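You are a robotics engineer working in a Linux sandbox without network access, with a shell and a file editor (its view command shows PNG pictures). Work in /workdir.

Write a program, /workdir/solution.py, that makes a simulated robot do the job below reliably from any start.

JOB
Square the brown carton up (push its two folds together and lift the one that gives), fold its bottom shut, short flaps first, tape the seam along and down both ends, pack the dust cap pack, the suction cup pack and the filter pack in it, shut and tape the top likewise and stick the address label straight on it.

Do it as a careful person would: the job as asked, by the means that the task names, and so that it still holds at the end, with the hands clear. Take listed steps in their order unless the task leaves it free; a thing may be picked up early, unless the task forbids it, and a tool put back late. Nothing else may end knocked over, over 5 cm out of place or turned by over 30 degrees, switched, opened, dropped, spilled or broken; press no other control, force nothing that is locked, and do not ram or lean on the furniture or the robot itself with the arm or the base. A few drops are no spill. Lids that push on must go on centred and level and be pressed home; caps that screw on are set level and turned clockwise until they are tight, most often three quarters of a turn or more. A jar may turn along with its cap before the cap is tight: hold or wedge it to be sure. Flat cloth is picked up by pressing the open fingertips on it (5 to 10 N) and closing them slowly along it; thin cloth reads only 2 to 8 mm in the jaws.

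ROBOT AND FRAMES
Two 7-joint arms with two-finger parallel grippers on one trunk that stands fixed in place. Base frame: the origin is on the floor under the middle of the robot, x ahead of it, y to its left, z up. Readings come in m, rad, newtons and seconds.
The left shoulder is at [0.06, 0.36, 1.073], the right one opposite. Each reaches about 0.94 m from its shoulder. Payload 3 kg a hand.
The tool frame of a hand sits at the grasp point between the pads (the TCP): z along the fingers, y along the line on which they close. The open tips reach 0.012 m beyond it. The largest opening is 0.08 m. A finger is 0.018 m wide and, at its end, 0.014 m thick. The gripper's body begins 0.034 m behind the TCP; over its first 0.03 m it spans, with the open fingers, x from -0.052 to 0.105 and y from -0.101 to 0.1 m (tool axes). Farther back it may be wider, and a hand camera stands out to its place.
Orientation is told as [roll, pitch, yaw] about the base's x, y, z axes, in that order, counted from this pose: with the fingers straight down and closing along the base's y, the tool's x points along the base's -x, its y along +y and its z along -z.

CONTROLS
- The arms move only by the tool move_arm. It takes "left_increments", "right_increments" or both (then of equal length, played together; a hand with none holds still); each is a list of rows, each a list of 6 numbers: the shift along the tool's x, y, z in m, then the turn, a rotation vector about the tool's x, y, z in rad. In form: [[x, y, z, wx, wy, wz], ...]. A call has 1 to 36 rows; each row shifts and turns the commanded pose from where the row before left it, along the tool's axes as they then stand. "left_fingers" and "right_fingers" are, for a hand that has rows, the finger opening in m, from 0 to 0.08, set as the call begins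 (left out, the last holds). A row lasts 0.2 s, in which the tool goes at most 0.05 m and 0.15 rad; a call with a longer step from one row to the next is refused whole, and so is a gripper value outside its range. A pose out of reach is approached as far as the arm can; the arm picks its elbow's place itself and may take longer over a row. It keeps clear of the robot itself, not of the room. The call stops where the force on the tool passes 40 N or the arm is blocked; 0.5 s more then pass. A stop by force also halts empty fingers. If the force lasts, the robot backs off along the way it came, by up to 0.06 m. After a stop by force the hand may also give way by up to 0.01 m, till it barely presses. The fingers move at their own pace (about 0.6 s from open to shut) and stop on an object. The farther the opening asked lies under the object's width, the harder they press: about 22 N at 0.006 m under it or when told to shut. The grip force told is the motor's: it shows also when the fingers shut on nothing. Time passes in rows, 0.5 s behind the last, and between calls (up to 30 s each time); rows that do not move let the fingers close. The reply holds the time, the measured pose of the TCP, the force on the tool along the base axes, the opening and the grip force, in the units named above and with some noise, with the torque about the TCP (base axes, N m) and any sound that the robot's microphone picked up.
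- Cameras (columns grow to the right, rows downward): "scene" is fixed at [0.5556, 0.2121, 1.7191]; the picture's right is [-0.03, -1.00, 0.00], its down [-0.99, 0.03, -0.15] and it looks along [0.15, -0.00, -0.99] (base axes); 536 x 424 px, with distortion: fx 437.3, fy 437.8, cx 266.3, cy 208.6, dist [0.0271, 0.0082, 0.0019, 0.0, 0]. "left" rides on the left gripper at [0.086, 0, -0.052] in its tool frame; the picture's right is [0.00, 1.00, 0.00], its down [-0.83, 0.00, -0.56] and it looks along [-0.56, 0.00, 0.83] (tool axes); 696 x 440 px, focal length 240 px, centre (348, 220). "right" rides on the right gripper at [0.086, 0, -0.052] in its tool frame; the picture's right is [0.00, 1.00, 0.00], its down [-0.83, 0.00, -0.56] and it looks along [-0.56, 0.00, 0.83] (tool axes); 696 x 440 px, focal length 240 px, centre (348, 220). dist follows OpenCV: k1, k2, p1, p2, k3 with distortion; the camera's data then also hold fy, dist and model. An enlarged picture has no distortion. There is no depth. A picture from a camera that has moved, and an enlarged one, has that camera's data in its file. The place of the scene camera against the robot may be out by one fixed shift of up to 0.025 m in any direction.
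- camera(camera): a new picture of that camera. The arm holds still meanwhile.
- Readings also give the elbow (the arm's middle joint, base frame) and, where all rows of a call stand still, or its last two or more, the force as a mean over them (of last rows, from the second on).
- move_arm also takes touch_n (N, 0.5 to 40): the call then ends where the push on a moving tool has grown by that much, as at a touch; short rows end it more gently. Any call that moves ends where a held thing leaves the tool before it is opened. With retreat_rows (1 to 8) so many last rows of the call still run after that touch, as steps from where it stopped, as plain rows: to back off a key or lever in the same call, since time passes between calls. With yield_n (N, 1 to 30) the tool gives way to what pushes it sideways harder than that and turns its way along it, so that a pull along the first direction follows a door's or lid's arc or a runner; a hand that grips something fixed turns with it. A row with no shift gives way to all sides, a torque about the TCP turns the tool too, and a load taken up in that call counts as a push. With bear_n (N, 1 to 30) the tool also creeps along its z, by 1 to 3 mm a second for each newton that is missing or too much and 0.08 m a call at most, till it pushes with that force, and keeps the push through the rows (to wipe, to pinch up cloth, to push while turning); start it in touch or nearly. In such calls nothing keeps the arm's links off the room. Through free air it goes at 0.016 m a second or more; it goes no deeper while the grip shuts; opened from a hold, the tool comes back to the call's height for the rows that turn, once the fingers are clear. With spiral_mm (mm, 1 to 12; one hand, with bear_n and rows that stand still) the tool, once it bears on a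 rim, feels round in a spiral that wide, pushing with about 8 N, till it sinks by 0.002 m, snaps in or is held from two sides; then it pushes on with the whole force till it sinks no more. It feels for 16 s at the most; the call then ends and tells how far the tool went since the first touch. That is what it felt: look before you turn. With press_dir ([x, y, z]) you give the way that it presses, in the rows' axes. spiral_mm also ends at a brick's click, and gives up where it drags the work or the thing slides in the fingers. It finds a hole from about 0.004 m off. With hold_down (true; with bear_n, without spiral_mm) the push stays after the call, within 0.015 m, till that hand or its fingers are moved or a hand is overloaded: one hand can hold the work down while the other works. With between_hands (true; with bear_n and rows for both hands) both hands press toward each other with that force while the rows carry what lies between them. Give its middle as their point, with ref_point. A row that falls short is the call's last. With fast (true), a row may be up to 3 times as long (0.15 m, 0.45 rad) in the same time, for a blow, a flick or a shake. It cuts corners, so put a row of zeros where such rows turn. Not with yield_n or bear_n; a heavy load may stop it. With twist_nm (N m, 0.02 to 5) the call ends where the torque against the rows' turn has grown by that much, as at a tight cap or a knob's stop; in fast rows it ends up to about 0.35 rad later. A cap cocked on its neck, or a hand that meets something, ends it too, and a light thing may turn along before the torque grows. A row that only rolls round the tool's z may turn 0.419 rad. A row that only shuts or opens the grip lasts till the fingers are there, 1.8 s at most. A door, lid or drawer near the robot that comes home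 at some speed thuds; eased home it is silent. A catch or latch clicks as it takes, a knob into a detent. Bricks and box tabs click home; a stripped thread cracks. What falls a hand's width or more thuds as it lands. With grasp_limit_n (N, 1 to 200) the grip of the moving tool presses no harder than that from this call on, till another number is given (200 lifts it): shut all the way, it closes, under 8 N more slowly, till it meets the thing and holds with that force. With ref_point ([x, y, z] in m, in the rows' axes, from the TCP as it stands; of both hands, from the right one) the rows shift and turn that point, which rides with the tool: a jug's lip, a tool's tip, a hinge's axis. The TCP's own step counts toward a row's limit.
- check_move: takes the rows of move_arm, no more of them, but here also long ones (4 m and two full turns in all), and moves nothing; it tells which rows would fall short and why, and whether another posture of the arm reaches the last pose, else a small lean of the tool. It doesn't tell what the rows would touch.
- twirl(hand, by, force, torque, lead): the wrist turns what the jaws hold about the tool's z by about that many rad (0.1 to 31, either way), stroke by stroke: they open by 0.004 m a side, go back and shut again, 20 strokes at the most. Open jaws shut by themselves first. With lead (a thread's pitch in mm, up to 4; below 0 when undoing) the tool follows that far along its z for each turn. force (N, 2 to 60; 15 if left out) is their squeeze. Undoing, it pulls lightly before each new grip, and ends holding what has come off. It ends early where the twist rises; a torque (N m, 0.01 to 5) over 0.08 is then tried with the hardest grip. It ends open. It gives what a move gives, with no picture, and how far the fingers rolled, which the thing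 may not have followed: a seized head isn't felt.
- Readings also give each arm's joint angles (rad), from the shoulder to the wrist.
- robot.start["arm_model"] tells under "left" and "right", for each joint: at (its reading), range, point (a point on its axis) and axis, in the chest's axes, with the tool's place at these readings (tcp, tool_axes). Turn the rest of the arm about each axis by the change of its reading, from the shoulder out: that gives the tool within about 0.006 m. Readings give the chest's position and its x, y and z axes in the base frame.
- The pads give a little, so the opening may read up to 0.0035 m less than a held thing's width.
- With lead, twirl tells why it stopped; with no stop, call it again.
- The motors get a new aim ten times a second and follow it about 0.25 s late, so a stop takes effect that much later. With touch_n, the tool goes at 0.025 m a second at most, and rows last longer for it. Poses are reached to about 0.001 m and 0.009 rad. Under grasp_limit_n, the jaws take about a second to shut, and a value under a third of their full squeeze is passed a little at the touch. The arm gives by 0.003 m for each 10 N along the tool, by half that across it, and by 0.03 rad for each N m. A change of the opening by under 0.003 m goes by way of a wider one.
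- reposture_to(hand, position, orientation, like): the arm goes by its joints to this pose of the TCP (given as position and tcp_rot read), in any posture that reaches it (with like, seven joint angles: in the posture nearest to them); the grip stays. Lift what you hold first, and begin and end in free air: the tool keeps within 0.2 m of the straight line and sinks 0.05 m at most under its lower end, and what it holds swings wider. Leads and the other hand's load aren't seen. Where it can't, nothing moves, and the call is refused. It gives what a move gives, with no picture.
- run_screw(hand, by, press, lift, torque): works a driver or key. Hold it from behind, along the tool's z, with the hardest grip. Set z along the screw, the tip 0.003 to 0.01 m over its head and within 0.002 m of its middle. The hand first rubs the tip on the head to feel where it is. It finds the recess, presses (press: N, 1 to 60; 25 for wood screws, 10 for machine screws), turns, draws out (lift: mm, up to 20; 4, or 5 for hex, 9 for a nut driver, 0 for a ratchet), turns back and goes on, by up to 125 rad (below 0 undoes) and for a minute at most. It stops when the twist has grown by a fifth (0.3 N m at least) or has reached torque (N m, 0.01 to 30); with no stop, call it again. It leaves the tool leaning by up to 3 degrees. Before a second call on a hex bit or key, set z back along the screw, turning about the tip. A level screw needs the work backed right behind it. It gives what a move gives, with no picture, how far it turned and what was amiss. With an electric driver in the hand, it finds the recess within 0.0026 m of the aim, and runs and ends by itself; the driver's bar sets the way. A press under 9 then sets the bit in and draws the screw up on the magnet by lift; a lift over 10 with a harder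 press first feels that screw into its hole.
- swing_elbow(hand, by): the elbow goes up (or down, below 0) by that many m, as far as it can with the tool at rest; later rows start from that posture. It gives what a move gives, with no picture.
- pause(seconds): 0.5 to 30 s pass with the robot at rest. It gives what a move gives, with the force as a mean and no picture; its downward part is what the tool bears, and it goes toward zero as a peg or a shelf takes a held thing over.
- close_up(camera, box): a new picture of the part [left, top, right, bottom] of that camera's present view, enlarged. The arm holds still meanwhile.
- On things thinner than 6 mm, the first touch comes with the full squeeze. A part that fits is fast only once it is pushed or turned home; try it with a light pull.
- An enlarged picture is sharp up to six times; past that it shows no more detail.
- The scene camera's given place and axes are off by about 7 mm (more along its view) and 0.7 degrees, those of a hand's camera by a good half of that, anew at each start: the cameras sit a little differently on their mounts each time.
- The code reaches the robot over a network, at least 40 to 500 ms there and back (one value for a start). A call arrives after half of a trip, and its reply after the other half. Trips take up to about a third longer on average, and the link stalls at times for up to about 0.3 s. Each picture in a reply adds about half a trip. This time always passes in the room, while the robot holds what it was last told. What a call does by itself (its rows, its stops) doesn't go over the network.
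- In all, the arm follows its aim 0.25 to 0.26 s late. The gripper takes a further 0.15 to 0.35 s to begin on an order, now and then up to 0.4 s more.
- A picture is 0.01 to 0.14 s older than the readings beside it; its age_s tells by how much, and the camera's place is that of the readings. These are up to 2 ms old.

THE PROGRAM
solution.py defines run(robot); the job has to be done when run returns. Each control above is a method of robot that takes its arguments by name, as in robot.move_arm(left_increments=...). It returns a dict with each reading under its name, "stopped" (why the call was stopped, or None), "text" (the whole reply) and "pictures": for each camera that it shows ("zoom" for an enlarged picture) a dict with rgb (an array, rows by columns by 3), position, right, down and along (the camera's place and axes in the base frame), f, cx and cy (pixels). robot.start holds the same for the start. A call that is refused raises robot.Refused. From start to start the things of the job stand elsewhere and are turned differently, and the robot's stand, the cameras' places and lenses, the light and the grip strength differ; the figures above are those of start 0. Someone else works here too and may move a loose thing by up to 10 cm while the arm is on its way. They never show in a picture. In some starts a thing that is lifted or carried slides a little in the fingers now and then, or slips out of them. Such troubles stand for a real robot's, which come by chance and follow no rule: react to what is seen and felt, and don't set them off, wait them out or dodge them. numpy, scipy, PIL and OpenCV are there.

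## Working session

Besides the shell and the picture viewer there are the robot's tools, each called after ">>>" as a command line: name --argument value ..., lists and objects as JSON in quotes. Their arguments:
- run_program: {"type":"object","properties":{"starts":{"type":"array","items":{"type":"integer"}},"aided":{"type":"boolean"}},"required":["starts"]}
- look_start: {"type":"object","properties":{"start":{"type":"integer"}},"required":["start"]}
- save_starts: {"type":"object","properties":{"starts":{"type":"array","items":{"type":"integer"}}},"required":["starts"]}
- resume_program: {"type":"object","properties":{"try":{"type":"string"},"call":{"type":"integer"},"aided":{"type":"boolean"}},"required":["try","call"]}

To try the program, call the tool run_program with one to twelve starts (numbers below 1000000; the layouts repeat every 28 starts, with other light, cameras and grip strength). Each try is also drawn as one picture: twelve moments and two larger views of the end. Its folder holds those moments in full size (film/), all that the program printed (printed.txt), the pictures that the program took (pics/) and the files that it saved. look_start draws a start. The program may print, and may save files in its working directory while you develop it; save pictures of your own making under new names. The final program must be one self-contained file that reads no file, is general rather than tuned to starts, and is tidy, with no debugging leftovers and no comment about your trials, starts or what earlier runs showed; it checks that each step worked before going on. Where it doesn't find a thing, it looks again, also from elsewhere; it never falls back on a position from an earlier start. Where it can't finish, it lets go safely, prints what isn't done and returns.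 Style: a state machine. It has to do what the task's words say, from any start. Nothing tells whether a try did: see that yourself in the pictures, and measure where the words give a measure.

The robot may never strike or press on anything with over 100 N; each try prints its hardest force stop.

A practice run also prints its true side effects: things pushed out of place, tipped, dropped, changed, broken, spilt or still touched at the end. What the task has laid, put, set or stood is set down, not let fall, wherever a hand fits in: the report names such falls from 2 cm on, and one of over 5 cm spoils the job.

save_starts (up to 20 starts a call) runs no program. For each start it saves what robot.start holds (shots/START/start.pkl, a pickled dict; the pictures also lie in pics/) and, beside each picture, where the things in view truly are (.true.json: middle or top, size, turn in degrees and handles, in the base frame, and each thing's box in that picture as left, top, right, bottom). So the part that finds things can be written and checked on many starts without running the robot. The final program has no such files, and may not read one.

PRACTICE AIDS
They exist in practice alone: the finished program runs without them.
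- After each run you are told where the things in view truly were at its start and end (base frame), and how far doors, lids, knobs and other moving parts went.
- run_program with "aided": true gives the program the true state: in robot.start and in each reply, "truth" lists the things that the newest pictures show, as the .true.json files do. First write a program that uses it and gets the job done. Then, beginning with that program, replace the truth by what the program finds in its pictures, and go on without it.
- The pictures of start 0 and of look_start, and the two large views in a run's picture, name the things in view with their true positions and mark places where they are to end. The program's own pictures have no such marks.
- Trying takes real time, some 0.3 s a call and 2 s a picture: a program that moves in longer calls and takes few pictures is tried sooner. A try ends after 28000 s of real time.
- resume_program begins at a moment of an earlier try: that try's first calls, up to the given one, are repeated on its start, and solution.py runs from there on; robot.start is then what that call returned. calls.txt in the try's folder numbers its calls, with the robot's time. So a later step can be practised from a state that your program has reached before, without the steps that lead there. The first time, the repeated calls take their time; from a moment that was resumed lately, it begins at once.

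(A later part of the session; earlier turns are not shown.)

```bash
cd /workdir; ls; ls runs | tail -30; wc -l src/*; cat src/e0_job.py
```

```text
__pycache__
dev
last.sh
pics
runs
shots
solution.py
src
start0
view
108_start179
108_start180
108_start181
108_start182
108_start183
109_start184
109_start185
109_start186
109_start187
109_start188
109_start189
109_start190
109_start191
109_start192
109_start193
109_start194
109_start195
110_start190
111_start196
111_start197
111_start198
111_start199
111_start200
111_start201
111_start202
111_start203
111_start204
111_start205
111_start206
111_start207
   356 src/a0_core.py
    92 src/b1_things.py
   142 src/b2_edges.py
   228 src/b3_find.py
   131 src/b4_sight.py
   298 src/c0_moves.py
   325 src/c1_tools.py
   240 src/d0_packs.py
   347 src/e0_job.py
  2159 total


# ---------------------------------------------------------------- the job

WORK_YAW = 32
STEPS = ('square the carton', 'shut and tape the bottom', 'pack the three packs', 'shut and tape the top', 'stick the label on')

# The stances while the bottom or the top is being shut.
End = namedtuple('End', 'open begun ajar shut taped')
BOTTOM = End(UPENDED, UPENDED_BEGUN, UPENDED_AJAR, UPENDED_SHUT, UPENDED_TAPED)
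TOP = End(UPRIGHT_WIDE, UPRIGHT_BEGUN, UPRIGHT_AJAR, UPRIGHT_SHUT, UPRIGHT_TAPED)

# The state in which to go on after a setback, where it is not the same again.
AFTER_SETBACK = {'square_carton': 'check_square', 'check_square': 'align_carton', 'fold_right': 'fold_short',
                 'fold_left': 'shut_again', 'tape': 'check_tape', 'return_gun': 'check_tape', 'tidy_gun': 'take_label_off',
                 'take_label_off': 'stick_label', 'stick_label': 'check_label'}


class Job(Packing):
    """A state machine: each state is a method that does one step, checks it and returns the name of the next."""

    def __init__(self, robot):
        super().__init__(robot)
        self.done, self.spot, self.end, self.tapings = [], None, BOTTOM, Counter()
        self.gun_home, self.gun_in_hand, self.gun_fell, self.gun_lies = None, False, False, None

    def run(self):
        state, visits, setbacks = 'survey', Counter(), Counter()
        while state:
            try:
                visits[state] += 1
                require(visits[state] < (30 if state in ('align_carton', 'clear_packs', 'pack') else 10), 'it gets no further')
                state = getattr(self, state)()
            except Trouble as trouble:
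                print(f'{state}: {trouble}')
                setbacks[state] += 1
                going_on = setbacks[state] < 5
                recovered = self.recover(['left'] if going_on and state == 'fetch_gun' else HANDS)
                state = AFTER_SETBACK.get(state, state) if going_on and recovered else None
        if set(STEPS) - set(self.done):
            print('Not done:', ', '.join(step for step in STEPS if step not in self.done))

    def recover(self, hands):
        """Puts down what is held, lifts these hands clear and looks for what was lost; tells whether the job can go on."""
        for attempt in range(6):
            try:
                self.let_go(hands)
                if self.carried:
                    self.find_lost_pack(self.carried[0])
                if self.gun_fell and attempt < 3:
                    self.right_fallen_gun()
                return True
            except Trouble as trouble:
                print(f'recovering: {trouble}')
        return False

    def let_go(self, hands):
        if self.gun_in_hand:
            self.call('pause', seconds=1)
            self.gun_fell = not self.holds_gun()
            if not self.gun_fell:
                self.shift('left', max(0.02, 1.02 - self.point('left', ROLLER)[2]) * Z, step=0.02, slack=0.05)
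                self.gun = self.put_gun_down(self.gun_home)
            self.gun_in_hand = False
        if self.carried and self.holds_pack():
            self.set_down(self.packs[self.carried[0]])
        for hand in hands:
            p, R = self.pose(hand)
            if p[2] < ABOVE_ALL - 0.01:
                back = p - 0.025 * R[:, 2]
                self.go(hand, within_reach(hand, back, R), within_reach(hand, back + 0.02 * Z, R), step=0.005, slack=0.03,
                        fingers=min(0.08, self.gap(hand) + 0.012))
        for hand in sorted(hands, key=lambda hand: -self.pose(hand)[0][2]):
            self.ease(hand)

    def find_lost_pack(self, name):
        if self.carton and self.packs_in_carton(name):
            self.packed[name] = self.packs.pop(name)
        else:
            self.packs[name] = self.search_pack(name, shapes(name))
        self.carried = None

    def right_fallen_gun(self):
        """Lays the gun so that it can be taken up again. If it is not on the table any more, the job goes on without it."""
        self.gun_fell = False
        self.gun = self.search_gun()
        self.gun_fell = True
        for _ in range(3):
            if hemmed_in(self.gun, self.carton):
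                self.gun = self.draw_gun(self.gun, Y, self.carton.across)
            elif beyond_reach(self.gun):
                self.gun = self.draw_gun(self.gun, -X, unit(level(SHOULDER['left'] - self.gun.middle, 0)))
        self.slide_gun_to(drawn_near(self.gun_home))
        self.gun_fell = False

    # ------------------------------------------------------------ parts of several states

    def bring(self, spot, yaw, stances=()):
        """Looks for the carton and sets it on the spot, if it is not there."""
        for _ in range(3):
            self.carton = self.find_carton(self.carton, stances=stances)
            goal = Carton(spot, yaw, self.carton.stance)
            if apart(self.carton, goal) < 0.02 and abs(self.carton.yaw - yaw) < 5:
                return
            low = self.carton.middle[2] < TABLE + 0.1
            self.carry(self.carton, goal, 0, (-0.03, 0.038 if low else 0))
            self.carton = goal
        raise Trouble('the carton does not stay on its spot')

    def slide_gun_to(self, goal):
        """Brings the gun to the goal, lying on its plate. An upturned one is turned over where the wrist has room for that."""
        for _ in range(8):
            lie = self.gun.lie
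            aim = Gun(self.spot + vec(0.05, 0.36, 0), wrap(65, self.gun.yaw, 180)) if lie is UPTURNED else goal
            if lie in ON_EDGE or apart(self.gun, aim) > 0.02 or abs(wrap(self.gun.yaw - aim.yaw)) > 10:
                self.gun = self.slide_gun(self.gun, aim)
            elif lie is UPTURNED:
                self.gun = self.turn_gun_over(self.gun)
            else:
                return
        raise Trouble('the tape gun does not stay in its place')

    def tip(self, stance, grip=(0, 0)):
        goal = Carton(self.spot, 0, stance)
        self.carry(self.carton, goal, 90, grip)
        self.carton = goal

    def label_place(self):
        return Block(self.carton.at(-0.007, LABEL_SIDE), self.carton.yaw, (*LABEL[:2], UPRIGHT_SHUT.size[2] + 0.001))

    def packs_in_carton(self, name):
        """Whether the pack's colour shows on the carton's floor."""
        self.travel({'left': (level(self.carton.at(0, 0.12), 1.07), side_axes('left', self.carton.across, -Z, 90))}, fingers=0.08)
        view = self.view('left')
        floor = grid((0, 0, 0), (0.09, 0.05, 0), (0.004, 0.004, 1)) @ self.carton.axes.T + self.carton.middle
        colours = sample(view.colour, view.pixels(floor))
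        return np.mean(likeness(name, colours) * (colours[:, 0] > 4)) > 0.01

    # ------------------------------------------------------------ states

    def survey(self):
        self.overview(OVERVIEWS[0])
        for hand in HANDS:
            self.calibrate(hand)
        views = self.overview(OVERVIEWS[0])
        self.find_table(views)
        near, right, left = self.table
        self.spot = vec(near + 0.095, 0.19 - 0.8 * max(0, near - 0.53), 0)
        middle = vec(near + 0.22, (right + left) / 2, 0)
        self.flat = self.search('flat carton', lambda views: flat_in(views, Block(middle - 0.07 * X - 0.1 * Y, -90, FLAT), (0.15, 0.24, 60)),
                                0.14, seen=views)
        self.gun = self.search('tape gun', lambda views: gun_in(views[:1], Gun(middle + 0.25 * Y, 0), (0.18, 0.27, 60)),
                               0.35, seen=views)
        self.label = self.search('label', lambda views: label_in(views[1:], Block(middle - 0.35 * Y, 0, LABEL), (0.18, 0.27, 56)),
                                 0.3, seen=views)
        views = views[1:] + self.overview(OVERVIEWS[1])
        self.packs = {name: self.search_pack(name, [size], views) for name, size in PACKS.items()}
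        return 'align_carton'

    def align_carton(self):
        """Slides the flat carton to where both hands reach its folds; packs on that way are moved first."""
        self.carton = None
        goal = Block(self.spot + vec(0.005, 0.1, 0), -90, FLAT)
        way = sliding_way(self.flat, goal, self.fixtures(), self.packs.values())
        blocking = [name for name, pack in self.packs.items() if min(place.gap_to(pack) for place in way[1:]) < 0.005]
        if blocking and self.improve(blocking, True):
            return 'align_carton'
        self.withdraw('right')
        self.flat = self.find_flat(self.flat)
        if apart(self.flat, goal) < 0.012 and abs(self.flat.yaw - goal.yaw) < 4:
            return 'clear_packs'
        if apart(self.flat, way[0]) < 0.012:
            self.drag(sliding_way(self.flat, goal, self.fixtures(), self.packs.values()))
            self.flat = self.find_flat(goal)
        return 'align_carton'

    def clear_packs(self):
        waiting = [name for name, pack in self.packs.items() if self.in_the_way(pack)]
        if waiting:
            require(self.improve(waiting, True), f'the {waiting[0]} cannot be moved out of the way')
            return 'clear_packs'
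        self.withdraw('right')
        before, self.flat = self.flat, self.find_flat(self.flat)
        return 'square_carton' if apart(before, self.flat) < 0.01 else 'align_carton'

    def square_carton(self):
        self.push_open(self.flat)
        self.bend_walls(self.flat, 132)
        return 'check_square'

    def check_square(self):
        self.carton = self.find_carton(Carton(self.flat.at(0.095), self.flat.yaw + 90, TUBE))
        require(abs(self.carton.skew) < 12, 'the carton does not stay square')
        self.done.append(STEPS[0])
        return 'upend_carton'

    def upend_carton(self):
        self.tip(UPENDED)
        return 'fold_short'

    def fold_short(self):
        self.carton = self.carton.as_in(self.end.open)
        self.bring(self.spot, WORK_YAW, (self.end.open, self.end.begun))
        self.fold_short_flaps(self.carton)
        self.carton = self.find_carton(self.carton.as_in(self.end.begun))
        self.cover_short_flaps(self.carton)
        return 'fold_right'

    def fold_right(self):
        self.shut_right_flap(self.carton, self.end.open.left_flap)
        return 'fold_left'

    def fold_left(self):
        self.carton = self.carton.as_in(self.end.shut)
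        self.shut_left_flap(self.carton, self.end.open.left_flap)
        return 'fetch_gun'

    def shut_again(self):
        """Sets the right hand to long flaps that have sprung up part of the way; if they are upright, all is folded anew."""
        self.carton = self.find_carton(self.carton, stances=self.end)
        if self.carton.stance in (self.end.open, self.end.begun):
            return 'fold_short'
        self.bring(self.spot, WORK_YAW)
        self.take_seam_posture(self.carton)
        self.go('right', *[within_reach('right', *on_long_flap('right', self.carton, 30, reach, 0.02, 50)) for reach in (0.13, FLAP)],
                *folding_right_flap(self.carton, 29, COVERED))
        return 'fold_right'

    def fetch_gun(self):
        """Brings the gun upright beside the carton, while the right hand keeps the seam shut."""
        self.shift('right', 0 * Z, hold=3, bear_n=13, press=-Z, hold_down=True)
        self.carton = self.find_carton(self.carton, ['left'])
        before, self.gun = self.gun, self.find_gun(self.gun)
        if self.gun_home is None or apart(before, self.gun) > 0.03:
            self.gun_home = self.gun
        if apart(self.gun, drawn_near(self.gun)) > 0.006:
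            self.gun = self.slide_gun(self.gun, drawn_near(self.gun))
        self.grip_gun(gun_grasp(self.gun))
        self.gun_in_hand = True
        self.raise_gun(self.gun, self.carton)
        hold = self.gun_hold()
        turned, slid = abs(hold.angle - GUN_HOLD.angle), np.linalg.norm(hold.slide)
        require(turned < 9 and slid < 0.012, 'the tape gun has slipped in the fingers')
        self.gun_lies = GUN_HOLD if turned < 1.5 and slid < 0.003 else hold
        return 'tape'

    def tape(self):
        self.tapings[self.end] += 1
        self.lay_tape(self.carton, self.gun_lies)
        return 'return_gun'

    def return_gun(self):
        self.gun = self.put_gun_down(self.gun_home)
        self.gun_in_hand = False
        return 'check_tape'

    def check_tape(self):
        self.carton = self.find_carton(self.carton, stances=self.end)
        missing = self.missing_tape(self.carton)
        if missing and self.tapings[self.end] < 3:
            return 'shut_again'
        self.carton = self.carton.as_in(self.end.taped)
        if missing:
            print(f'No tape shows on the {missing}')
        else:
            self.done.append(STEPS[1] if self.end is BOTTOM else STEPS[3])
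        return 'turn_on_end' if self.end is BOTTOM else 'tidy_gun'

    def tidy_gun(self):
        """Slides the gun back to where it lay at first, if it could not be laid down there."""
        self.gun = self.find_gun(self.gun)
        self.slide_gun_to(self.gun_home)
        return 'take_label_off'

    def turn_on_end(self):
        self.bring(self.spot, 0)
        self.tip(ON_END)
        return 'turn_upright'

    def turn_upright(self):
        self.carton = self.find_carton(self.carton)
        self.tip(UPRIGHT, (-0.036, 0))
        self.end = TOP
        return 'make_room'

    def make_room(self):
        self.bring(self.spot, WORK_YAW)
        self.open_left_flap(self.carton)
        self.carton = self.carton.as_in(UPRIGHT_WIDE)
        return 'pack'

    def pack(self):
        if not self.packs:
            self.done.append(STEPS[2])
            return 'fold_short'
        self.carton = self.find_carton(self.carton)
        name = self.next_pack()
        grasp = self.packing_grasp(name, self.packs[name])
        if grasp is None:
            require(self.improve([name], False), f'the {name} cannot be reached')
        elif self.hover(name, 'left', grasp.aimed(self.packs[name])):
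            self.lift(name, grasp)
            _, along, roll = self.place_for(name)
            below = sum(pack.size[2] for pack in list(self.packed.values())[1:])
            self.lower_into(self.carton, along, roll, TABLE + 0.009 + below + self.packs[name].size[2] + 0.0003 * roll)
            require(self.packs_in_carton(name), f'the {name} does not show in the carton')
            self.packed[name], self.carried = self.packs.pop(name), None
        return 'pack'

    def take_label_off(self):
        hand = np.vstack([hand_points(label_grasp(self.label, back), 0.056) for back in (0, 0.04)])
        spots = [self.spot + shift * Y for shift in np.arange(0, 0.1, 0.02)]
        self.bring(max(spots, key=lambda spot: min(0.025, Carton(spot, WORK_YAW, UPRIGHT_SHUT).hull.distance(hand))), WORK_YAW)
        self.withdraw('left')
        self.label = self.find_label(self.label)
        self.take_label(self.label)
        return 'stick_label'

    def stick_label(self):
        self.grip('right', 0.0)
        hold = self.label_hold(self.carton)
        if hold is None:
            return 'take_label_off'
        self.lay_label(self.carton, hold)
        return 'check_label'

    def check_label(self):
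        self.carton = self.find_carton(self.carton)
        label, contrast = label_in(self.look_at(self.carton), self.label_place(), (0.06, 0.04, 24), WHITER)
        if contrast < 0.24:
            return 'stick_label'
        self.withdraw('right')
        self.press_label(label)
        self.carton = self.find_carton(self.carton)
        label, contrast = label_in(self.look_at(self.carton), label, (0.02, 0.02, 8), WHITER)
        require(contrast > 0.24, 'the label has come off')
        if abs(label.yaw - self.carton.yaw) < 5:
            self.done.append(STEPS[4])
        return 'finish'

    def finish(self):
        self.withdraw(*HANDS)
        return None


def run(robot):
    Job(robot).run()
```

```bash
cd /workdir; cat src/c0_moves.py
```

```text
# ---------------------------------------------------------------- handling the carton

ASKEW = 25
COVERED = 46  # From this angle on, a long flap presses risen short flaps down instead of jamming on them.

TIP = vec(0, 0, 0.012)
UPPER_EDGE, LOWER_EDGE = vec(-0.009, 0, 0.012), vec(0.009, 0, 0.012)
INNER_EDGE = vec(0, 0.04, 0.0115)
ROLLER = vec(-0.1786, -0.032, 0.004)
GUN_HOLD = Hold(turn=-12)

# Joint angles in which the arms leave each other room while the left one tapes and the right one holds the seam.
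POSTURE = {'left': (-0.2, 0.8, 0.7, 1.4, -0.5, 0.9, -0.4), 'right': (0.35, 0.9, 0.3, 1.0, 0.65, 1.0, -1.52)}
WRIST_TURNED_OVER = (-0.2, 0.6, 0.6, 1.7, -2.55, 0.3, 0.6)


def sliding_way(first, last, fixtures, packs):
    """Places on a way from the first to the last, bowed so that it keeps clear of other things."""
    def way(bow):
        return [Block(first.middle + s * (last.middle - first.middle) + sin(180 * s) * bow,
                      first.yaw + s * (last.yaw - first.yaw), first.size) for s in np.linspace(0, 1, 9)]

    def room(way, block):
        return np.clip(min(block.gap_to(place) for place in way[1:-1]), -0.01, 0.01)

    ways = [way(0 * X)] + [way(size * heading(angle)) for size in (0.015, 0.03) for angle in range(90, 271, 45)]
    return max(ways, key=lambda way: sum(5 * room(way, block) for block in fixtures) + sum(room(way, pack) for pack in packs))


def gun_grasp(gun, up=0.0, hold=GUN_HOLD, along=-0.037):
    return hold.placed(gun.handle(along, up), np.zeros(3), down(wrap(gun.yaw, -25, 180)))


def label_grasp(label, back=0.0, up=0.0):
    R = axes(label.along * cos(30) - Z * sin(30), -label.across)
    return placed(level(label.at(-0.015 - back), TABLE + LABEL[2] + 0.002 + up), vec(0, 0, 0.031), R)


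def on_long_flap(hand, carton, angle, reach=0.055, gap=0.0, slant=43):
    """A fingertip on the outside of that hand's long flap, folded in by the angle, this far from its crease."""
    outward = SIDE[hand] * carton.across
    flap, normal = Z * cos(angle) - outward * sin(angle), outward * cos(angle) + Z * sin(angle)
    R = side_axes(hand, rot(Z, -ASKEW if hand == 'right' else 0) @ carton.across, -Z, slant)
    gap += CARD / 2 + (0.009 * abs(normal @ R[:, 0]) if reach < FLAP else 0)
    point = carton.at(0.038, SIDE[hand] * SHORT / 2, LONG_CREASE) + reach * flap + gap * normal
    return placed(point, TIP + vec(0, -0.014 * np.sign(R[:, 1] @ carton.along), 0), R)


def folding_right_flap(carton, first, last):
    """The right hand's way between these angles of its long flap. Halfway it leans well back, to leave the left hand room."""
    marks = (29, COVERED, 62)
    return [on_long_flap('right', carton, a, np.interp(a, marks, (FLAP, 0.068, 0.06)), 0, np.interp(a, marks, (50, 35, 43)))
            for a in sweep(first, last, 3)]


def spoke(flat, angle):
    """The direction from the flat carton's lower crease to its left fold, once that is lifted by the angle."""
    return Z * sin(angle) - flat.along * cos(angle)


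def both(pose_of, values):
    """The ways of both hands through pose_of(hand, value)."""
    return {hand: [pose_of(hand, value) for value in values] for hand in HANDS}


def sweep(first, last, step):
    return np.linspace(first, last, max(1, math.ceil(abs(last - first) / step)) + 1)[1:]


class Handling(Sight):

    def over_table(self, hand, p, R, height):
        """The pose at this height and well in from the table's edge: things are not carried over the floor."""
        return within_reach(hand, vec(max(p[0], self.table.near + 0.14), p[1], height), R)

    def drag(self, way):
        """Slides the flat carton through these places under the left hand's fingertips."""
        def pose(flat, up):
            creep = np.clip(0.8 * (flat.yaw - way[0].yaw), -20, 20)
            return placed(flat.at(0.025, 0, 0.0045 + up), TIP, down(flat.yaw + 90 + creep))

        self.go('left', pose(way[0], 0.1), pose(way[0], 0.015), fingers=0.08)
        self.shift('left', -0.025 * Z, step=0.002, touch_n=3)
        self.shift('left', 0 * Z, hold=5, bear_n=8, press=-Z)
        up = self.pose('left')[0][2] - pose(way[0], 0)[0][2]
        self.go('left', *[pose(flat, up) for flat in way[1:]], step=0.007, turn=0.03, bear_n=8, press=-Z)
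        self.shift('left', 0.03 * Z, step=0.01)

    def lifter(self, flat, point, tilt):
        """The left hand with the inside of its left fingertip at this point of the carton's left fold."""
        return placed(point, INNER_EDGE, rot(flat.across, -tilt) @ down(flat.yaw + 90))

    def push_open(self, flat):
        """Pushes the folds together and lifts the left one, until its long wall stands nearly upright."""
        def stop(out, up):
            return level(flat.at(FLAT[0] / 2 + out), TABLE + up), rot(flat.across, 48) @ down(flat.yaw)

        def lifter(up):
            return self.lifter(flat, level(flat.at(-FLAT[0] / 2 - 0.012), TABLE + up), 10)

        def lift(first, last):
            start = self.point('left', INNER_EDGE) - LONG * spoke(flat, first)
            push = self.force('left') @ spoke(flat, first)
            require(first < 20 or push > 1, 'the fold slipped off the finger')
            inward = np.clip(0.0006 * (np.interp(last, [16, 28, 80], [20, 9, 7]) - push), -0.004, 0.004)
            self.go('left', *[self.lifter(flat, start + (LONG - inward * (a - first) / (last - first)) * spoke(flat, a),
                                          np.interp(a, [0, 30, 50, 75], [10, 20, 20, 6]))
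                              for a in sweep(first, last, min(2, (last - first) / 3))])

        self.move({'left': [lifter(0.1), lifter(0.012)], 'right': [stop(0.025, 0.15), stop(0.025, 0.025)]},
                  fingers={'left': 0.08, 'right': 0.04})
        for hand, up in (('left', 0.001), ('right', 0.003)):
            self.shift(hand, -0.018 * Z, step=0.001, touch_n=2)
            self.shift(hand, up * Z)
        self.shift_both(lambda h: (0.026 if h == 'left' else -0.011) * flat.along, step=0.003)
        angles = (0, 1, 3, 6, 9, 12, 15, 19, 24, 30, 38, 46, 54, 62, 69, 75)
        for first, last in zip(angles, angles[1:]):
            try:
                lift(first, last)
            except Trouble:
                self.shift('left', 0 * Z, hold=4, bear_n=6, press=-spoke(flat, last))
                lift(min(last - 1, math.degrees(math.asin((self.point('left', INNER_EDGE)[2] - TABLE - 0.006) / LONG))), last)
        self.shift('left', 0 * Z, hold=5, bear_n=8, press=-spoke(flat, 85))
        self.go('right', *[(self.pose('right')[0] + out * flat.along + up * Z, None) for out, up in ((0.025, 0.005), (0.1, 0.12))])

    def bend_walls(self, flat, farthest):
        """Bends the opened carton well past square and keeps it there, so that it springs back to square.

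        The left fingertip rides on the upper left edge; the right hand props the upper right one."""
        def arc(first, last, share=1.0):
            start = self.point('left', INNER_EDGE)
            return [start + LONG * (spoke(flat, a) - spoke(flat, first)) * vec(share, share, 1) for a in sweep(first, last, 1.5)]

        def lifter(points):
            return [self.lifter(flat, point, 6) for point in points]

        def prop(point):
            return placed(point + (SHORT + 0.003) * flat.along, vec(-0.009, 0, 0), side_axes('right', -flat.along, -Z, 42))

        def bear(first, last, newtons):
            self.go('left', *lifter(arc(first, last)), hold=3, bear_n=newtons, press=-spoke(flat, (first + last) / 2))

        def angle():
            return 90 + math.degrees(math.acos(min(1, (self.point('left', INNER_EDGE)[2] - TABLE - 0.002) / LONG)))

        self.go('right', (level(flat.at(0.42), 1.0), side_axes('right', -flat.along, -Z, 60)))
        for first in (82, 92, 102):
            bear(first, first + 10, 6)
        way = arc(angle(), farthest, 0.8)
        self.go('right', prop(way[-1] + 0.04 * flat.along), prop(way[-1]), step=0.02)
        self.go('left', *lifter(way))
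        self.call('pause', seconds=30)
        way = arc(angle(), 122)
        self.move({'left': lifter(way), 'right': [prop(point) for point in way]})
        bear(angle(), 110, 4)
        bear(angle(), 91, 4)
        self.shift('left', 0.012 * Z, step=0.001)
        self.shift('left', 0.08 * Z)

    def carry(self, carton, goal, tip, grip=(0.0, 0.0)):
        """Squeezes the long walls between both hands and sets the carton down at the goal.

        On the way it is tipped away from the robot by `tip` degrees. `grip` is where it is held: along, up."""
        lean = -55 if tip else -10

        def grasp(hand, spread, lean=lean, rise=0.0):
            toward = -Z * cos(lean) - carton.along * sin(lean)
            point = carton.at(grip[0], SIDE[hand] * (SHORT / 2 + CARD / 2 + spread), grip[1] + rise)
            return placed(point, UPPER_EDGE, side_axes(hand, carton.across, toward, 42))

        self.move({h: [grasp(h, 0.06, lean / 2, 0.14), grasp(h, 0.035, rise=0.04), grasp(h, 0.018)] for h in HANDS}, fingers=0.04)
        self.move(both(grasp, [0.003]), step=0.003)
        squeeze = dict(bear_n=7, between_hands=True)
        self.shift_both(lambda h: 0 * Z, hold=10, **squeeze)
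        held = {hand: self.pose(hand) for hand in HANDS}
        width = (self.point('left', UPPER_EDGE) - self.point('right', UPPER_EDGE)) @ carton.across
        require(abs(width - SHORT) < 0.02, 'the carton is not between the hands')

        def carried(hand, state):
            middle, yaw, angle = state
            turn = rot(Z, yaw - carton.yaw) @ rot(carton.across, angle)
            return middle + turn @ (held[hand][0] - carton.middle), turn @ held[hand][1]

        high = TABLE + 0.18 if tip else carton.middle[2] + 0.015
        way = [(level(carton.middle, high), carton.yaw, 0)]
        way += [(level(carton.middle + s * (goal.middle - carton.middle), high),
                 carton.yaw + s * (goal.yaw - carton.yaw), tip * s) for s in sweep(0, 1, 1 / 15)]
        self.move(both(carried, way + [(goal.at(up=0.008), goal.yaw, tip)]), step=0.015, **squeeze)
        for up in (0.003, 0.001, -0.001, -0.003, -0.005, -0.007):
            self.move(both(carried, [(goal.at(up=up), goal.yaw, tip)]), step=0.001, hold=3, **squeeze)
            if self.force('left')[2] + self.force('right')[2] > 2:
                break
        self.shift_both(lambda h: SIDE[h] * 0.012 * goal.across, step=0.003)
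        self.shift_both(lambda h: SIDE[h] * 0.03 * goal.across + 0.09 * Z)

    def fold_short_flaps(self, carton):
        """Each hand bends one short flap in well past level, so that it springs back less."""
        def pose(hand, angle, reach=0.04, gap=0.0):
            outward, lean = SIDE[hand] * carton.along, np.interp(angle, [20, 90], [0, 15])
            R = axes(-Z * cos(lean) - outward * sin(lean), SIDE[hand] * carton.across)
            flap, normal = Z * cos(angle) - outward * sin(angle), outward * cos(angle) + Z * sin(angle)
            gap += CARD / 2 + 0.007 * abs(sin(angle - 90 + lean))
            point = carton.at(SIDE[hand] * LONG / 2, 0, SHORT_CREASE) + reach * flap + gap * normal
            return placed(point, vec(0, -0.047 * np.sign(R[:, 1] @ outward), 0.012), R)

        self.move({h: [(level(self.pose(h)[0], carton.middle[2] + 0.19), None), pose(h, 0, 0.14, 0.014), pose(h, 0, 0.045, 0.014)]
                   for h in HANDS}, fingers=0.08)
        self.move(both(pose, sweep(-5, 124, 5)))
        self.call('pause', seconds=6)
        self.move(both(pose, sweep(124, 55, 8)))
        self.shift_both(lambda h: 0.09 * Z)

    def take_seam_posture(self, carton):
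        """Brings the right hand above its long flap, in the posture that leaves the left arm room."""
        above = within_reach('right', *on_long_flap('right', carton, 0, 0.15, 0.025))
        rising = within_reach('right', level(self.pose('right')[0], above[0][2]), self.pose('right')[1])
        self.move({'left': [(carton.at(0.03, 0.2, 0.19), None)], 'right': [(None, None), rising, above]},
                  fingers={'left': 0.08, 'right': 0.002}, slack=0.03)
        self.take_posture('right', above, POSTURE['right'])

    def cover_short_flaps(self, carton):
        """The left hand keeps the short flaps down until the right long flap covers them.

        That flap is first led by its edge, pressing down, so that the light carton does not slide."""
        def on_edge(angle, gap=0.0):
            return on_long_flap('right', carton, angle, FLAP, gap, 50)

        def holding(up):
            return placed(carton.at(0, 0.052, SHORT_CREASE + CARD / 2 + up), UPPER_EDGE, side_axes('left', carton.across, -Z, 102))

        self.take_seam_posture(carton)
        self.go('right', within_reach('right', *on_long_flap('right', carton, 0, 0.11, 0.025)), on_edge(0, 0.02))
        self.go('left', holding(0.13), holding(0.045), fingers=0.08)
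        self.go('left', holding(-0.002), step=0.004)
        self.go('right', on_edge(0, -0.005), step=0.003)
        self.shift('right', 0 * Z, hold=5, bear_n=10, press=-Z)
        angle = 3
        while angle < 29 and (offset := self.pose('right')[0] - on_edge(angle)[0])[2] > -0.006:
            first, angle = angle, angle + 13
            self.go('right', *[(on_edge(a)[0] + offset, None) for a in sweep(first, angle, 2)],
                    bear_n=10, press=-Z * cos(angle) - carton.across * sin(angle))
        self.go('right', *folding_right_flap(carton, angle, COVERED))
        self.go('left', holding(0.125), step=0.015)

    def shut_right_flap(self, carton, left_angle):
        """The left hand waits behind its own flap, which stands at that angle, while the right one folds on."""
        self.go('left', on_long_flap('left', carton, left_angle, 0.115, 0.035), on_long_flap('left', carton, left_angle, gap=0.015),
                fingers=0.03)
        require(not self.go('right', *folding_right_flap(carton, COVERED, 84), touch_n=20), 'the long flap is jammed')
        self.go('right', *folding_right_flap(carton, 84, 90))
        self.shift('right', 0 * Z, hold=6, bear_n=12, press=-Z, hold_down=True)
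        sunk = folding_right_flap(carton, 84, 90)[-1][0][2] - self.pose('right')[0][2]
        require(self.force('right')[2] > 3 and sunk < 0.01, 'the finger has slipped off the long flap')

    def shut_left_flap(self, carton, left_angle):
        """The right hand ends on the seam and keeps both flaps shut."""
        self.go('left', *[on_long_flap('left', carton, a) for a in sweep(left_angle - 5, 92, 4)], hold=2)
        self.shift('left', 0 * Z, hold=6, bear_n=15, press=-Z, hold_down=True)
        to_seam = (carton.middle - self.point('right', LOWER_EDGE)) @ carton.across
        self.shift('right', to_seam * carton.across, step=0.003, hold=2, bear_n=5, press=-Z, fingers=0.05)
        self.shift('right', 0 * Z, hold=8, bear_n=13, press=-Z, hold_down=True)
        self.shift('left', 0.02 * Z, step=0.004)
        self.shift('left', 0.1 * Z + 0.12 * carton.across)

    def open_left_flap(self, carton):
        """Bends the left long flap outward to make room for a hand; the right hand steadies the carton."""
        def hook(angle, reach=0.055, gap=0.0):
            flap, normal = Z * cos(angle) + carton.across * sin(angle), Z * sin(angle) - carton.across * cos(angle)
            point = carton.at(0.015, SHORT / 2, LONG_CREASE) + reach * flap + (CARD / 2 + gap) * normal
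            return placed(point, LOWER_EDGE, side_axes('left', carton.across, -Z, 70))

        def pinch(up):
            return carton.at(-0.045, -SHORT / 2, LONG_CREASE + FLAP + up), down(carton.yaw)

        self.move({'left': [hook(0, 0.13, 0.018), hook(0, 0.055, 0.018)], 'right': [pinch(0.05), pinch(-0.012)]}, fingers=0.03)
        self.grip('right', 0.0)
        self.shift('right', 0 * Z, hold=5, bear_n=6, press=-Z, hold_down=True)
        self.go('left', *[hook(a) for a in sweep(-10, 85, 5)])
        self.call('pause', seconds=5)
        self.go('left', *[hook(a) for a in sweep(85, 35, 10)], hook(35, 0.1, 0.04))
        self.grip('right', 0.03, 3)
        self.shift_both(lambda h: 0.08 * Z + (h == 'left') * 0.12 * carton.across)

    def lower_into(self, carton, along, roll, height):
        """Sets the held pack down in the carton, with the hand rolled toward the far end and its camera over the open flap."""
        R = rot(carton.across, -roll) @ rot(carton.along, 10) @ axes(-Z, carton.across)
        end = level(carton.at(along, 0.001 + 0.004 * roll / 35), height)
        lead = 0.01 * roll / 35 * carton.along
        wary = max(0.835, height + 0.018)
        way = [(level(end + lead, 0.97), R), (level(end + lead, wary + 0.015), R), (level(end, wary), R)]
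        self.go('left', self.over_table('left', *self.pose('left'), 1.0), (level(end, 1.02), R))
        self.go('left', way[0])
        self.go('left', *way[1:], step=0.008)
        self.go('left', (end, R), step=0.002, touch_n=3)
        self.grip('left', self.gap('left') + 0.01, 4)
        self.go('left', *way[::-1], step=0.015)
```

```bash
cd /workdir; cat src/a0_core.py
```

```text
"""Squares a carton up, tapes its bottom shut, packs it, tapes its top shut and labels it.

The state machine is the class Job at the end. It builds on the layers before it: Arms (motion), Sight (the hand cameras),
Handling (the carton), Sticking (tape gun and label) and Packing (the packs)."""

import copy
import math
import re
from collections import Counter, namedtuple
from contextlib import suppress
from itertools import zip_longest

import cv2
import numpy as np
from scipy.spatial.transform import Rotation
from scipy.stats import theilslopes

X, Y, Z = np.eye(3)
HANDS = ('left', 'right')
SIDE = {'left': 1, 'right': -1}
SHOULDER = {'left': np.array([0.06, 0.36, 1.073]), 'right': np.array([0.06, -0.36, 1.073])}
FINGERS_DOWN = np.diag([-1.0, 1.0, -1.0])
TABLE, ABOVE_ALL = 0.74, 1.06
REST = {'left': (0.56, 0.58, 1.1), 'right': (0.58, -0.53, 1.1)}
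AT_EASE = {'left': (-0.42, 0.0, 0.0, 2.02, 0.0, 1.14, -0.76), 'right': (-0.32, 0.0, 0.0, 2.02, 0.0, 1.14, -0.66)}


# ---------------------------------------------------------------- geometry

def vec(*values):
    return np.array(values, float)


def unit(v):
    return np.asarray(v, float) / np.linalg.norm(v)


def sin(degrees):
    return math.sin(math.radians(degrees))


def cos(degrees):
    return math.cos(math.radians(degrees))


def rot(axis, degrees):
    return cv2.Rodrigues(unit(axis) * math.radians(degrees))[0]


def heading(degrees):
    return vec(cos(degrees), sin(degrees), 0)


def bearing(v):
    return math.degrees(math.atan2(v[1], v[0]))


def wrap(angle, middle=0.0, period=360.0):
    return (angle - middle + period / 2) % period - period / 2 + middle


def level(p, z):
    return vec(p[0], p[1], z)


def down(yaw=0.0):
    return rot(Z, yaw) @ FINGERS_DOWN


def axes(z, x):
    """The tool's axes with its z along z and its x as near to x as can be."""
    z = unit(z)
    x = unit(x - z * np.dot(x, z))
    return np.column_stack([x, np.cross(z, x), z])


def placed(point, local, R):
    """The tool pose with axes R that brings the tool's point `local` to `point`."""
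    return point - R @ local, R


def tilt_and_yaw(hand, R):
    """Splits a tool orientation into a tilt and a yaw within the range of that hand's wrist."""
    axis = vec(R[1, 2], -R[0, 2], 0)
    size = np.linalg.norm(axis)
    tilt = axis / size * math.atan2(size, -R[2, 2]) if size > 1e-9 else np.zeros(3)
    upright = cv2.Rodrigues(-tilt)[0] @ R
    return np.r_[tilt, math.radians(wrap(bearing(-upright[:, 0]), -50 if hand == 'left' else 70))]


def from_tilt_and_yaw(w):
    return cv2.Rodrigues(w[:3])[0] @ down(math.degrees(w[3]))


RIM = np.array([(a, b, 0) for a in range(-2, 3) for b in range(-2, 3) if 2 in (abs(a), abs(b))]) / 4


class Block:
    """A box that stands on the table; its size is length (along its yaw), width and height."""

    def __init__(self, middle, yaw, size):
        self.middle, self.yaw, self.size = level(middle, TABLE + size[2] / 2), yaw, np.array(size, float)
        self.axes = rot(Z, yaw)
        self.along, self.across = self.axes.T[:2]

    def at(self, along=0.0, across=0.0, up=0.0):
        return self.middle + along * self.along + across * self.across + up * Z

    def outline(self):
        """Points round its foot."""
        return level(self.middle, TABLE) + (RIM * self.size) @ self.axes.T

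    def distance(self, points):
        """From the nearest of the points to the box; below zero inside."""
        beyond = ((points - self.middle) @ self.axes)
        beyond[:, :2] = abs(beyond[:, :2])
        beyond -= self.size / 2
        return float((np.linalg.norm(np.maximum(beyond, 0), axis=1) + np.minimum(beyond.max(axis=1), 0)).min())

    def gap_to(self, other):
        return min(self.distance(other.outline()), other.distance(self.outline()))


# ---------------------------------------------------------------- the arms

BODY = np.array([(side * x, y, z) for side in (-1, 1) for x, z in ((0.021, -0.034), (0.031, -0.075), (0.03, -0.108))
                 for y in np.linspace(-0.102, 0.102, 13)]
                + [(x, y, z) for y in (-0.018, 0, 0.018)
                   for x, z in ((-0.054, -0.045), (-0.054, -0.085), (0.076, -0.062), (0.095, -0.049), (0.11, -0.069))]
                + [(0.046 * cos(a), 0.046 * sin(a), z) for a in range(0, 360, 30) for z in (-0.11, -0.16)])


def hand_points(pose, opening):
    """Points on the outside of a hand at this pose."""
    fingers = [(x, side * (opening / 2 + y), z) for x in (-0.009, 0.009) for side in (-1, 1)
               for y, z in ((0, 0.012), (0.0145, 0.012), (0.016, -0.01), (0.026, -0.022))]
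    return pose[0] + np.vstack([BODY, fingers]) @ pose[1].T


def reach_left(hand, pose):
    """How much farther the arm could stretch at this pose; below zero also where the wrist cannot turn so far."""
    p, R = pose
    wrist = p - 0.2104 * R[:, 2] - SHOULDER[hand]
    depth = wrist @ R[:, 2]
    stretch = math.hypot(np.linalg.norm(wrist - depth * R[:, 2]) - 0.088, depth)
    yaw = math.degrees(tilt_and_yaw(hand, R)[3]) - bearing(wrist)
    return 0.715 - stretch if abs(yaw + 45 * SIDE[hand]) < 145 else -1.0


def within_reach(hand, p, R):
    """The pose, drawn toward the shoulder as far as the arm's length asks."""
    while -1 < reach_left(hand, (p, R)) < 0.012:
        p = p + 0.005 * unit(level(SHOULDER[hand] - p, 0))
    return p, R


def high(hand, p, R):
    return within_reach(hand, level(p, max(p[2], ABOVE_ALL)), R)


def at_rest(hand):
    return vec(*REST[hand]), down(-20 * SIDE[hand])


class Trouble(Exception):
    """A step did not go as planned."""


class OutOfReach(Trouble):
    """An arm could not follow its way."""


def require(condition, complaint):
    if not condition:
        raise Trouble(complaint)


class Arms:
    """Moves the hands through poses (position, axes) given in the base frame."""

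    def __init__(self, robot):
        self.robot = robot
        self.reply = robot.start
        self.heard = ''

    def call(self, name, **arguments):
        try:
            reply = getattr(self.robot, name)(**arguments)
        except self.robot.Refused as refusal:
            raise Trouble(f'{name} was refused: {refusal}')
        if 'left_position' in reply:
            self.reply = reply
        self.heard += ' '.join(re.findall(r'heard: (.*)', reply['text']))
        return reply

    def pose(self, hand):
        turn = Rotation.from_euler('xyz', self.reply[hand + '_tcp_rot']).as_matrix()
        return vec(*self.reply[hand + '_position']), turn @ FINGERS_DOWN

    def point(self, hand, local):
        p, R = self.pose(hand)
        return p + R @ local

    def force(self, hand):
        return vec(*self.reply.get(hand + '_mean force', self.reply[hand + '_wrist_force']))

    def gap(self, hand):
        return self.reply[hand + '_finger_gap']

    def joint_room(self, hand, joint):
        """By how many degrees that joint (1 is at the shoulder) can still turn down and up."""
        low, high = self.robot.start['arm_model'][hand]['range'][joint - 1]
        angle = self.reply[hand + '_joint angles'][joint - 1]
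        return math.degrees(angle - low), math.degrees(high - angle)

    def _stages(self, ways):
        """The poses of all hands, stage by stage; None in a pose keeps that part of the pose before."""
        stages = [{hand: self.pose(hand) for hand in ways}]
        for poses in zip_longest(*ways.values(), fillvalue=(None, None)):
            stages.append({hand: [old if new is None else new for old, new in zip(stages[-1][hand], pose)]
                           for hand, pose in zip(ways, poses)})
        return stages[1:]

    def _rows(self, stages, step, turn):
        """Rows of equal number for all hands, and for each row the stage that it leads to."""
        now = {hand: self.pose(hand) for hand in stages[0]}
        rows, leads_to = {hand: [] for hand in now}, []
        for i, stage in enumerate(stages):
            legs, count = {}, 1
            for hand, (p1, R1) in stage.items():
                p0, R0 = now[hand]
                w0, w1 = tilt_and_yaw(hand, R0), tilt_and_yaw(hand, R1)
                if np.trace(R0.T @ R1) > 1:
                    w1[3] = wrap(w1[3], w0[3], 2 * math.pi)
                swing = np.linalg.norm(w1[:3] - w0[:3])
                angle = math.hypot(swing, abs(w1[3] - w0[3]) + swing * min(1, np.linalg.norm(w0[:3] + w1[:3]) / 4))
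                count = max(count, math.ceil(np.linalg.norm(p1 - p0) / step - 0.05), math.ceil(angle / turn - 0.05))
                legs[hand] = p0, p1, w0, w1
            leads_to += [i] * count
            for hand, (p0, p1, w0, w1) in legs.items():
                for k in range(1, count + 1):
                    p, R = p0 + (p1 - p0) * k / count, from_tilt_and_yaw(w0 + (w1 - w0) * k / count)
                    before, turned = now[hand]
                    rows[hand].append([*(turned.T @ (p - before)), *Rotation.from_matrix(turned.T @ R).as_rotvec()])
                    now[hand] = p, R
        return rows, leads_to

    def _play(self, rows, fingers, press, options):
        """Plays the rows until they end or are stopped; returns the index of the row that fell short, if one did."""
        first = next(iter(rows))
        for i in range(0, len(rows[first]), 36):
            arguments = {hand + '_increments': r[i:i + 36] for hand, r in rows.items()}
            if fingers is not None and i == 0:
                arguments.update({hand + '_fingers': fingers[hand] if isinstance(fingers, dict) else fingers for hand in rows})
            if press is not None:
                arguments['press_dir'] = (self.pose(first)[1].T @ unit(press)).tolist()
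            reply = self.call('move_arm', **arguments, **options)
            short = re.search(r'out of reach.*?row (\d+)', reply['text'])
            if reply['stopped']:
                break
            if short:
                return i + int(short[1]) - 1
        return None

    def off(self, hand, pose):
        """How far the hand is from the pose; a turn counts by the arc of a point 0.15 m from its axis."""
        p, R = self.pose(hand)
        return max(np.linalg.norm(p - pose[0]), 0.15 * Rotation.from_matrix(R.T @ pose[1]).magnitude())

    def move(self, ways, fingers=None, step=0.04, turn=0.13, hold=0, press=None, slack=0.006, **options):
        """Plays the ways {hand: [pose, ...]} together; tells whether a touch ended them.

        `press` is the direction of bear_n in the base frame; `slack` is how far short of a pose the arm may stay."""
        stages = self._stages(ways)
        for attempt in range(5):
            rows, leads_to = self._rows(stages, step, turn)
            short = self._play({hand: np.array(r + [[0.0] * 6] * hold).tolist() for hand, r in rows.items()}, fingers, press, options)
            stopped = self.reply['stopped']
            require(not stopped or 'touch_n' in options and 'as was asked' in stopped, stopped)
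            if short is None:
                return bool(stopped)
            stages = stages[leads_to[min(short, len(leads_to) - 1)]:]
            while all(self.off(hand, pose) < slack for hand, pose in stages[0].items()):
                if len(stages) == 1:
                    return False
                stages = stages[1:]
            for hand in HANDS if attempt == 2 else ():
                self.raise_elbow(hand)
        raise OutOfReach('a pose was out of reach')

    def go(self, hand, *way, **options):
        return self.move({hand: list(way)}, **options)

    def shift(self, hand, by, **options):
        return self.go(hand, (self.pose(hand)[0] + by, None), **options)

    def shift_both(self, by, **options):
        return self.move({hand: [(self.pose(hand)[0] + by(hand), None)] for hand in HANDS}, **options)

    def grip(self, hand, opening, rows=5, **options):
        self.go(hand, (None, None), fingers=opening, hold=rows - 1, **options)

    def travel(self, goals, **options):
        """Brings the hands {hand: pose} to their poses by way of a height that clears everything on the table.

        An arm that does not get there, or arrives wound up, is set at ease and comes again by its joints."""
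        goals = {hand: within_reach(hand, *goal) for hand, goal in goals.items()}

        def come(hands):
            self.move({hand: [high(hand, *self.pose(hand)), high(hand, *goals[hand]), goals[hand]] for hand in hands}, slack=0.03, **options)

        with suppress(OutOfReach):
            come(goals)
        awkward = [hand for hand in goals if self.wound_up(hand) or self.off(hand, goals[hand]) > 0.03]
        for hand in awkward:
            self.ease(hand)
        for hand in awkward:
            self.reposture(hand, high(hand, *goals[hand]), AT_EASE[hand])
            come([hand])

    def withdraw(self, *hands):
        self.travel({hand: at_rest(hand) for hand in hands})

    def wound_up(self, hand):
        """Whether the upper arm has turned far about its own axis, as it does when rows lead the elbow past the upright."""
        return min(self.joint_room(hand, 3)) < 90

    def ease(self, hand):
        """Takes the hand up and to its place of rest, and sets all joints far from their limits there."""
        self.go(hand, high(hand, *self.pose(hand)), at_rest(hand), slack=1)
        if not self.reposture(hand, at_rest(hand), AT_EASE[hand]):
            self.raise_elbow(hand)
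            self.reposture(hand, at_rest(hand), AT_EASE[hand])

    def raise_elbow(self, hand):
        """Swings the elbow up as far as it goes."""
        for _ in range(2):
            with suppress(Trouble):
                self.call('swing_elbow', hand=hand, by=0.3)

    def reposture(self, hand, pose, like):
        """Goes to the pose by the joints, in the posture nearest to `like`; tells whether there was such a way."""
        turn = Rotation.from_matrix(pose[1] @ FINGERS_DOWN).as_euler('xyz')
        try:
            reply = self.call('reposture_to', hand=hand, position=pose[0].tolist(), orientation=turn.tolist(), like=list(like))
        except Trouble:
            return False
        require(not reply['stopped'], reply['stopped'])
        return True

    def take_posture(self, hand, pose, like):
        """Changes to that posture at a pose in free air, by way of the place of rest if need be."""
        if not self.reposture(hand, pose, like):
            self.ease(hand)
            self.reposture(hand, high(hand, *pose), like)
            self.go(hand, high(hand, *pose), pose, slack=0.03)
```

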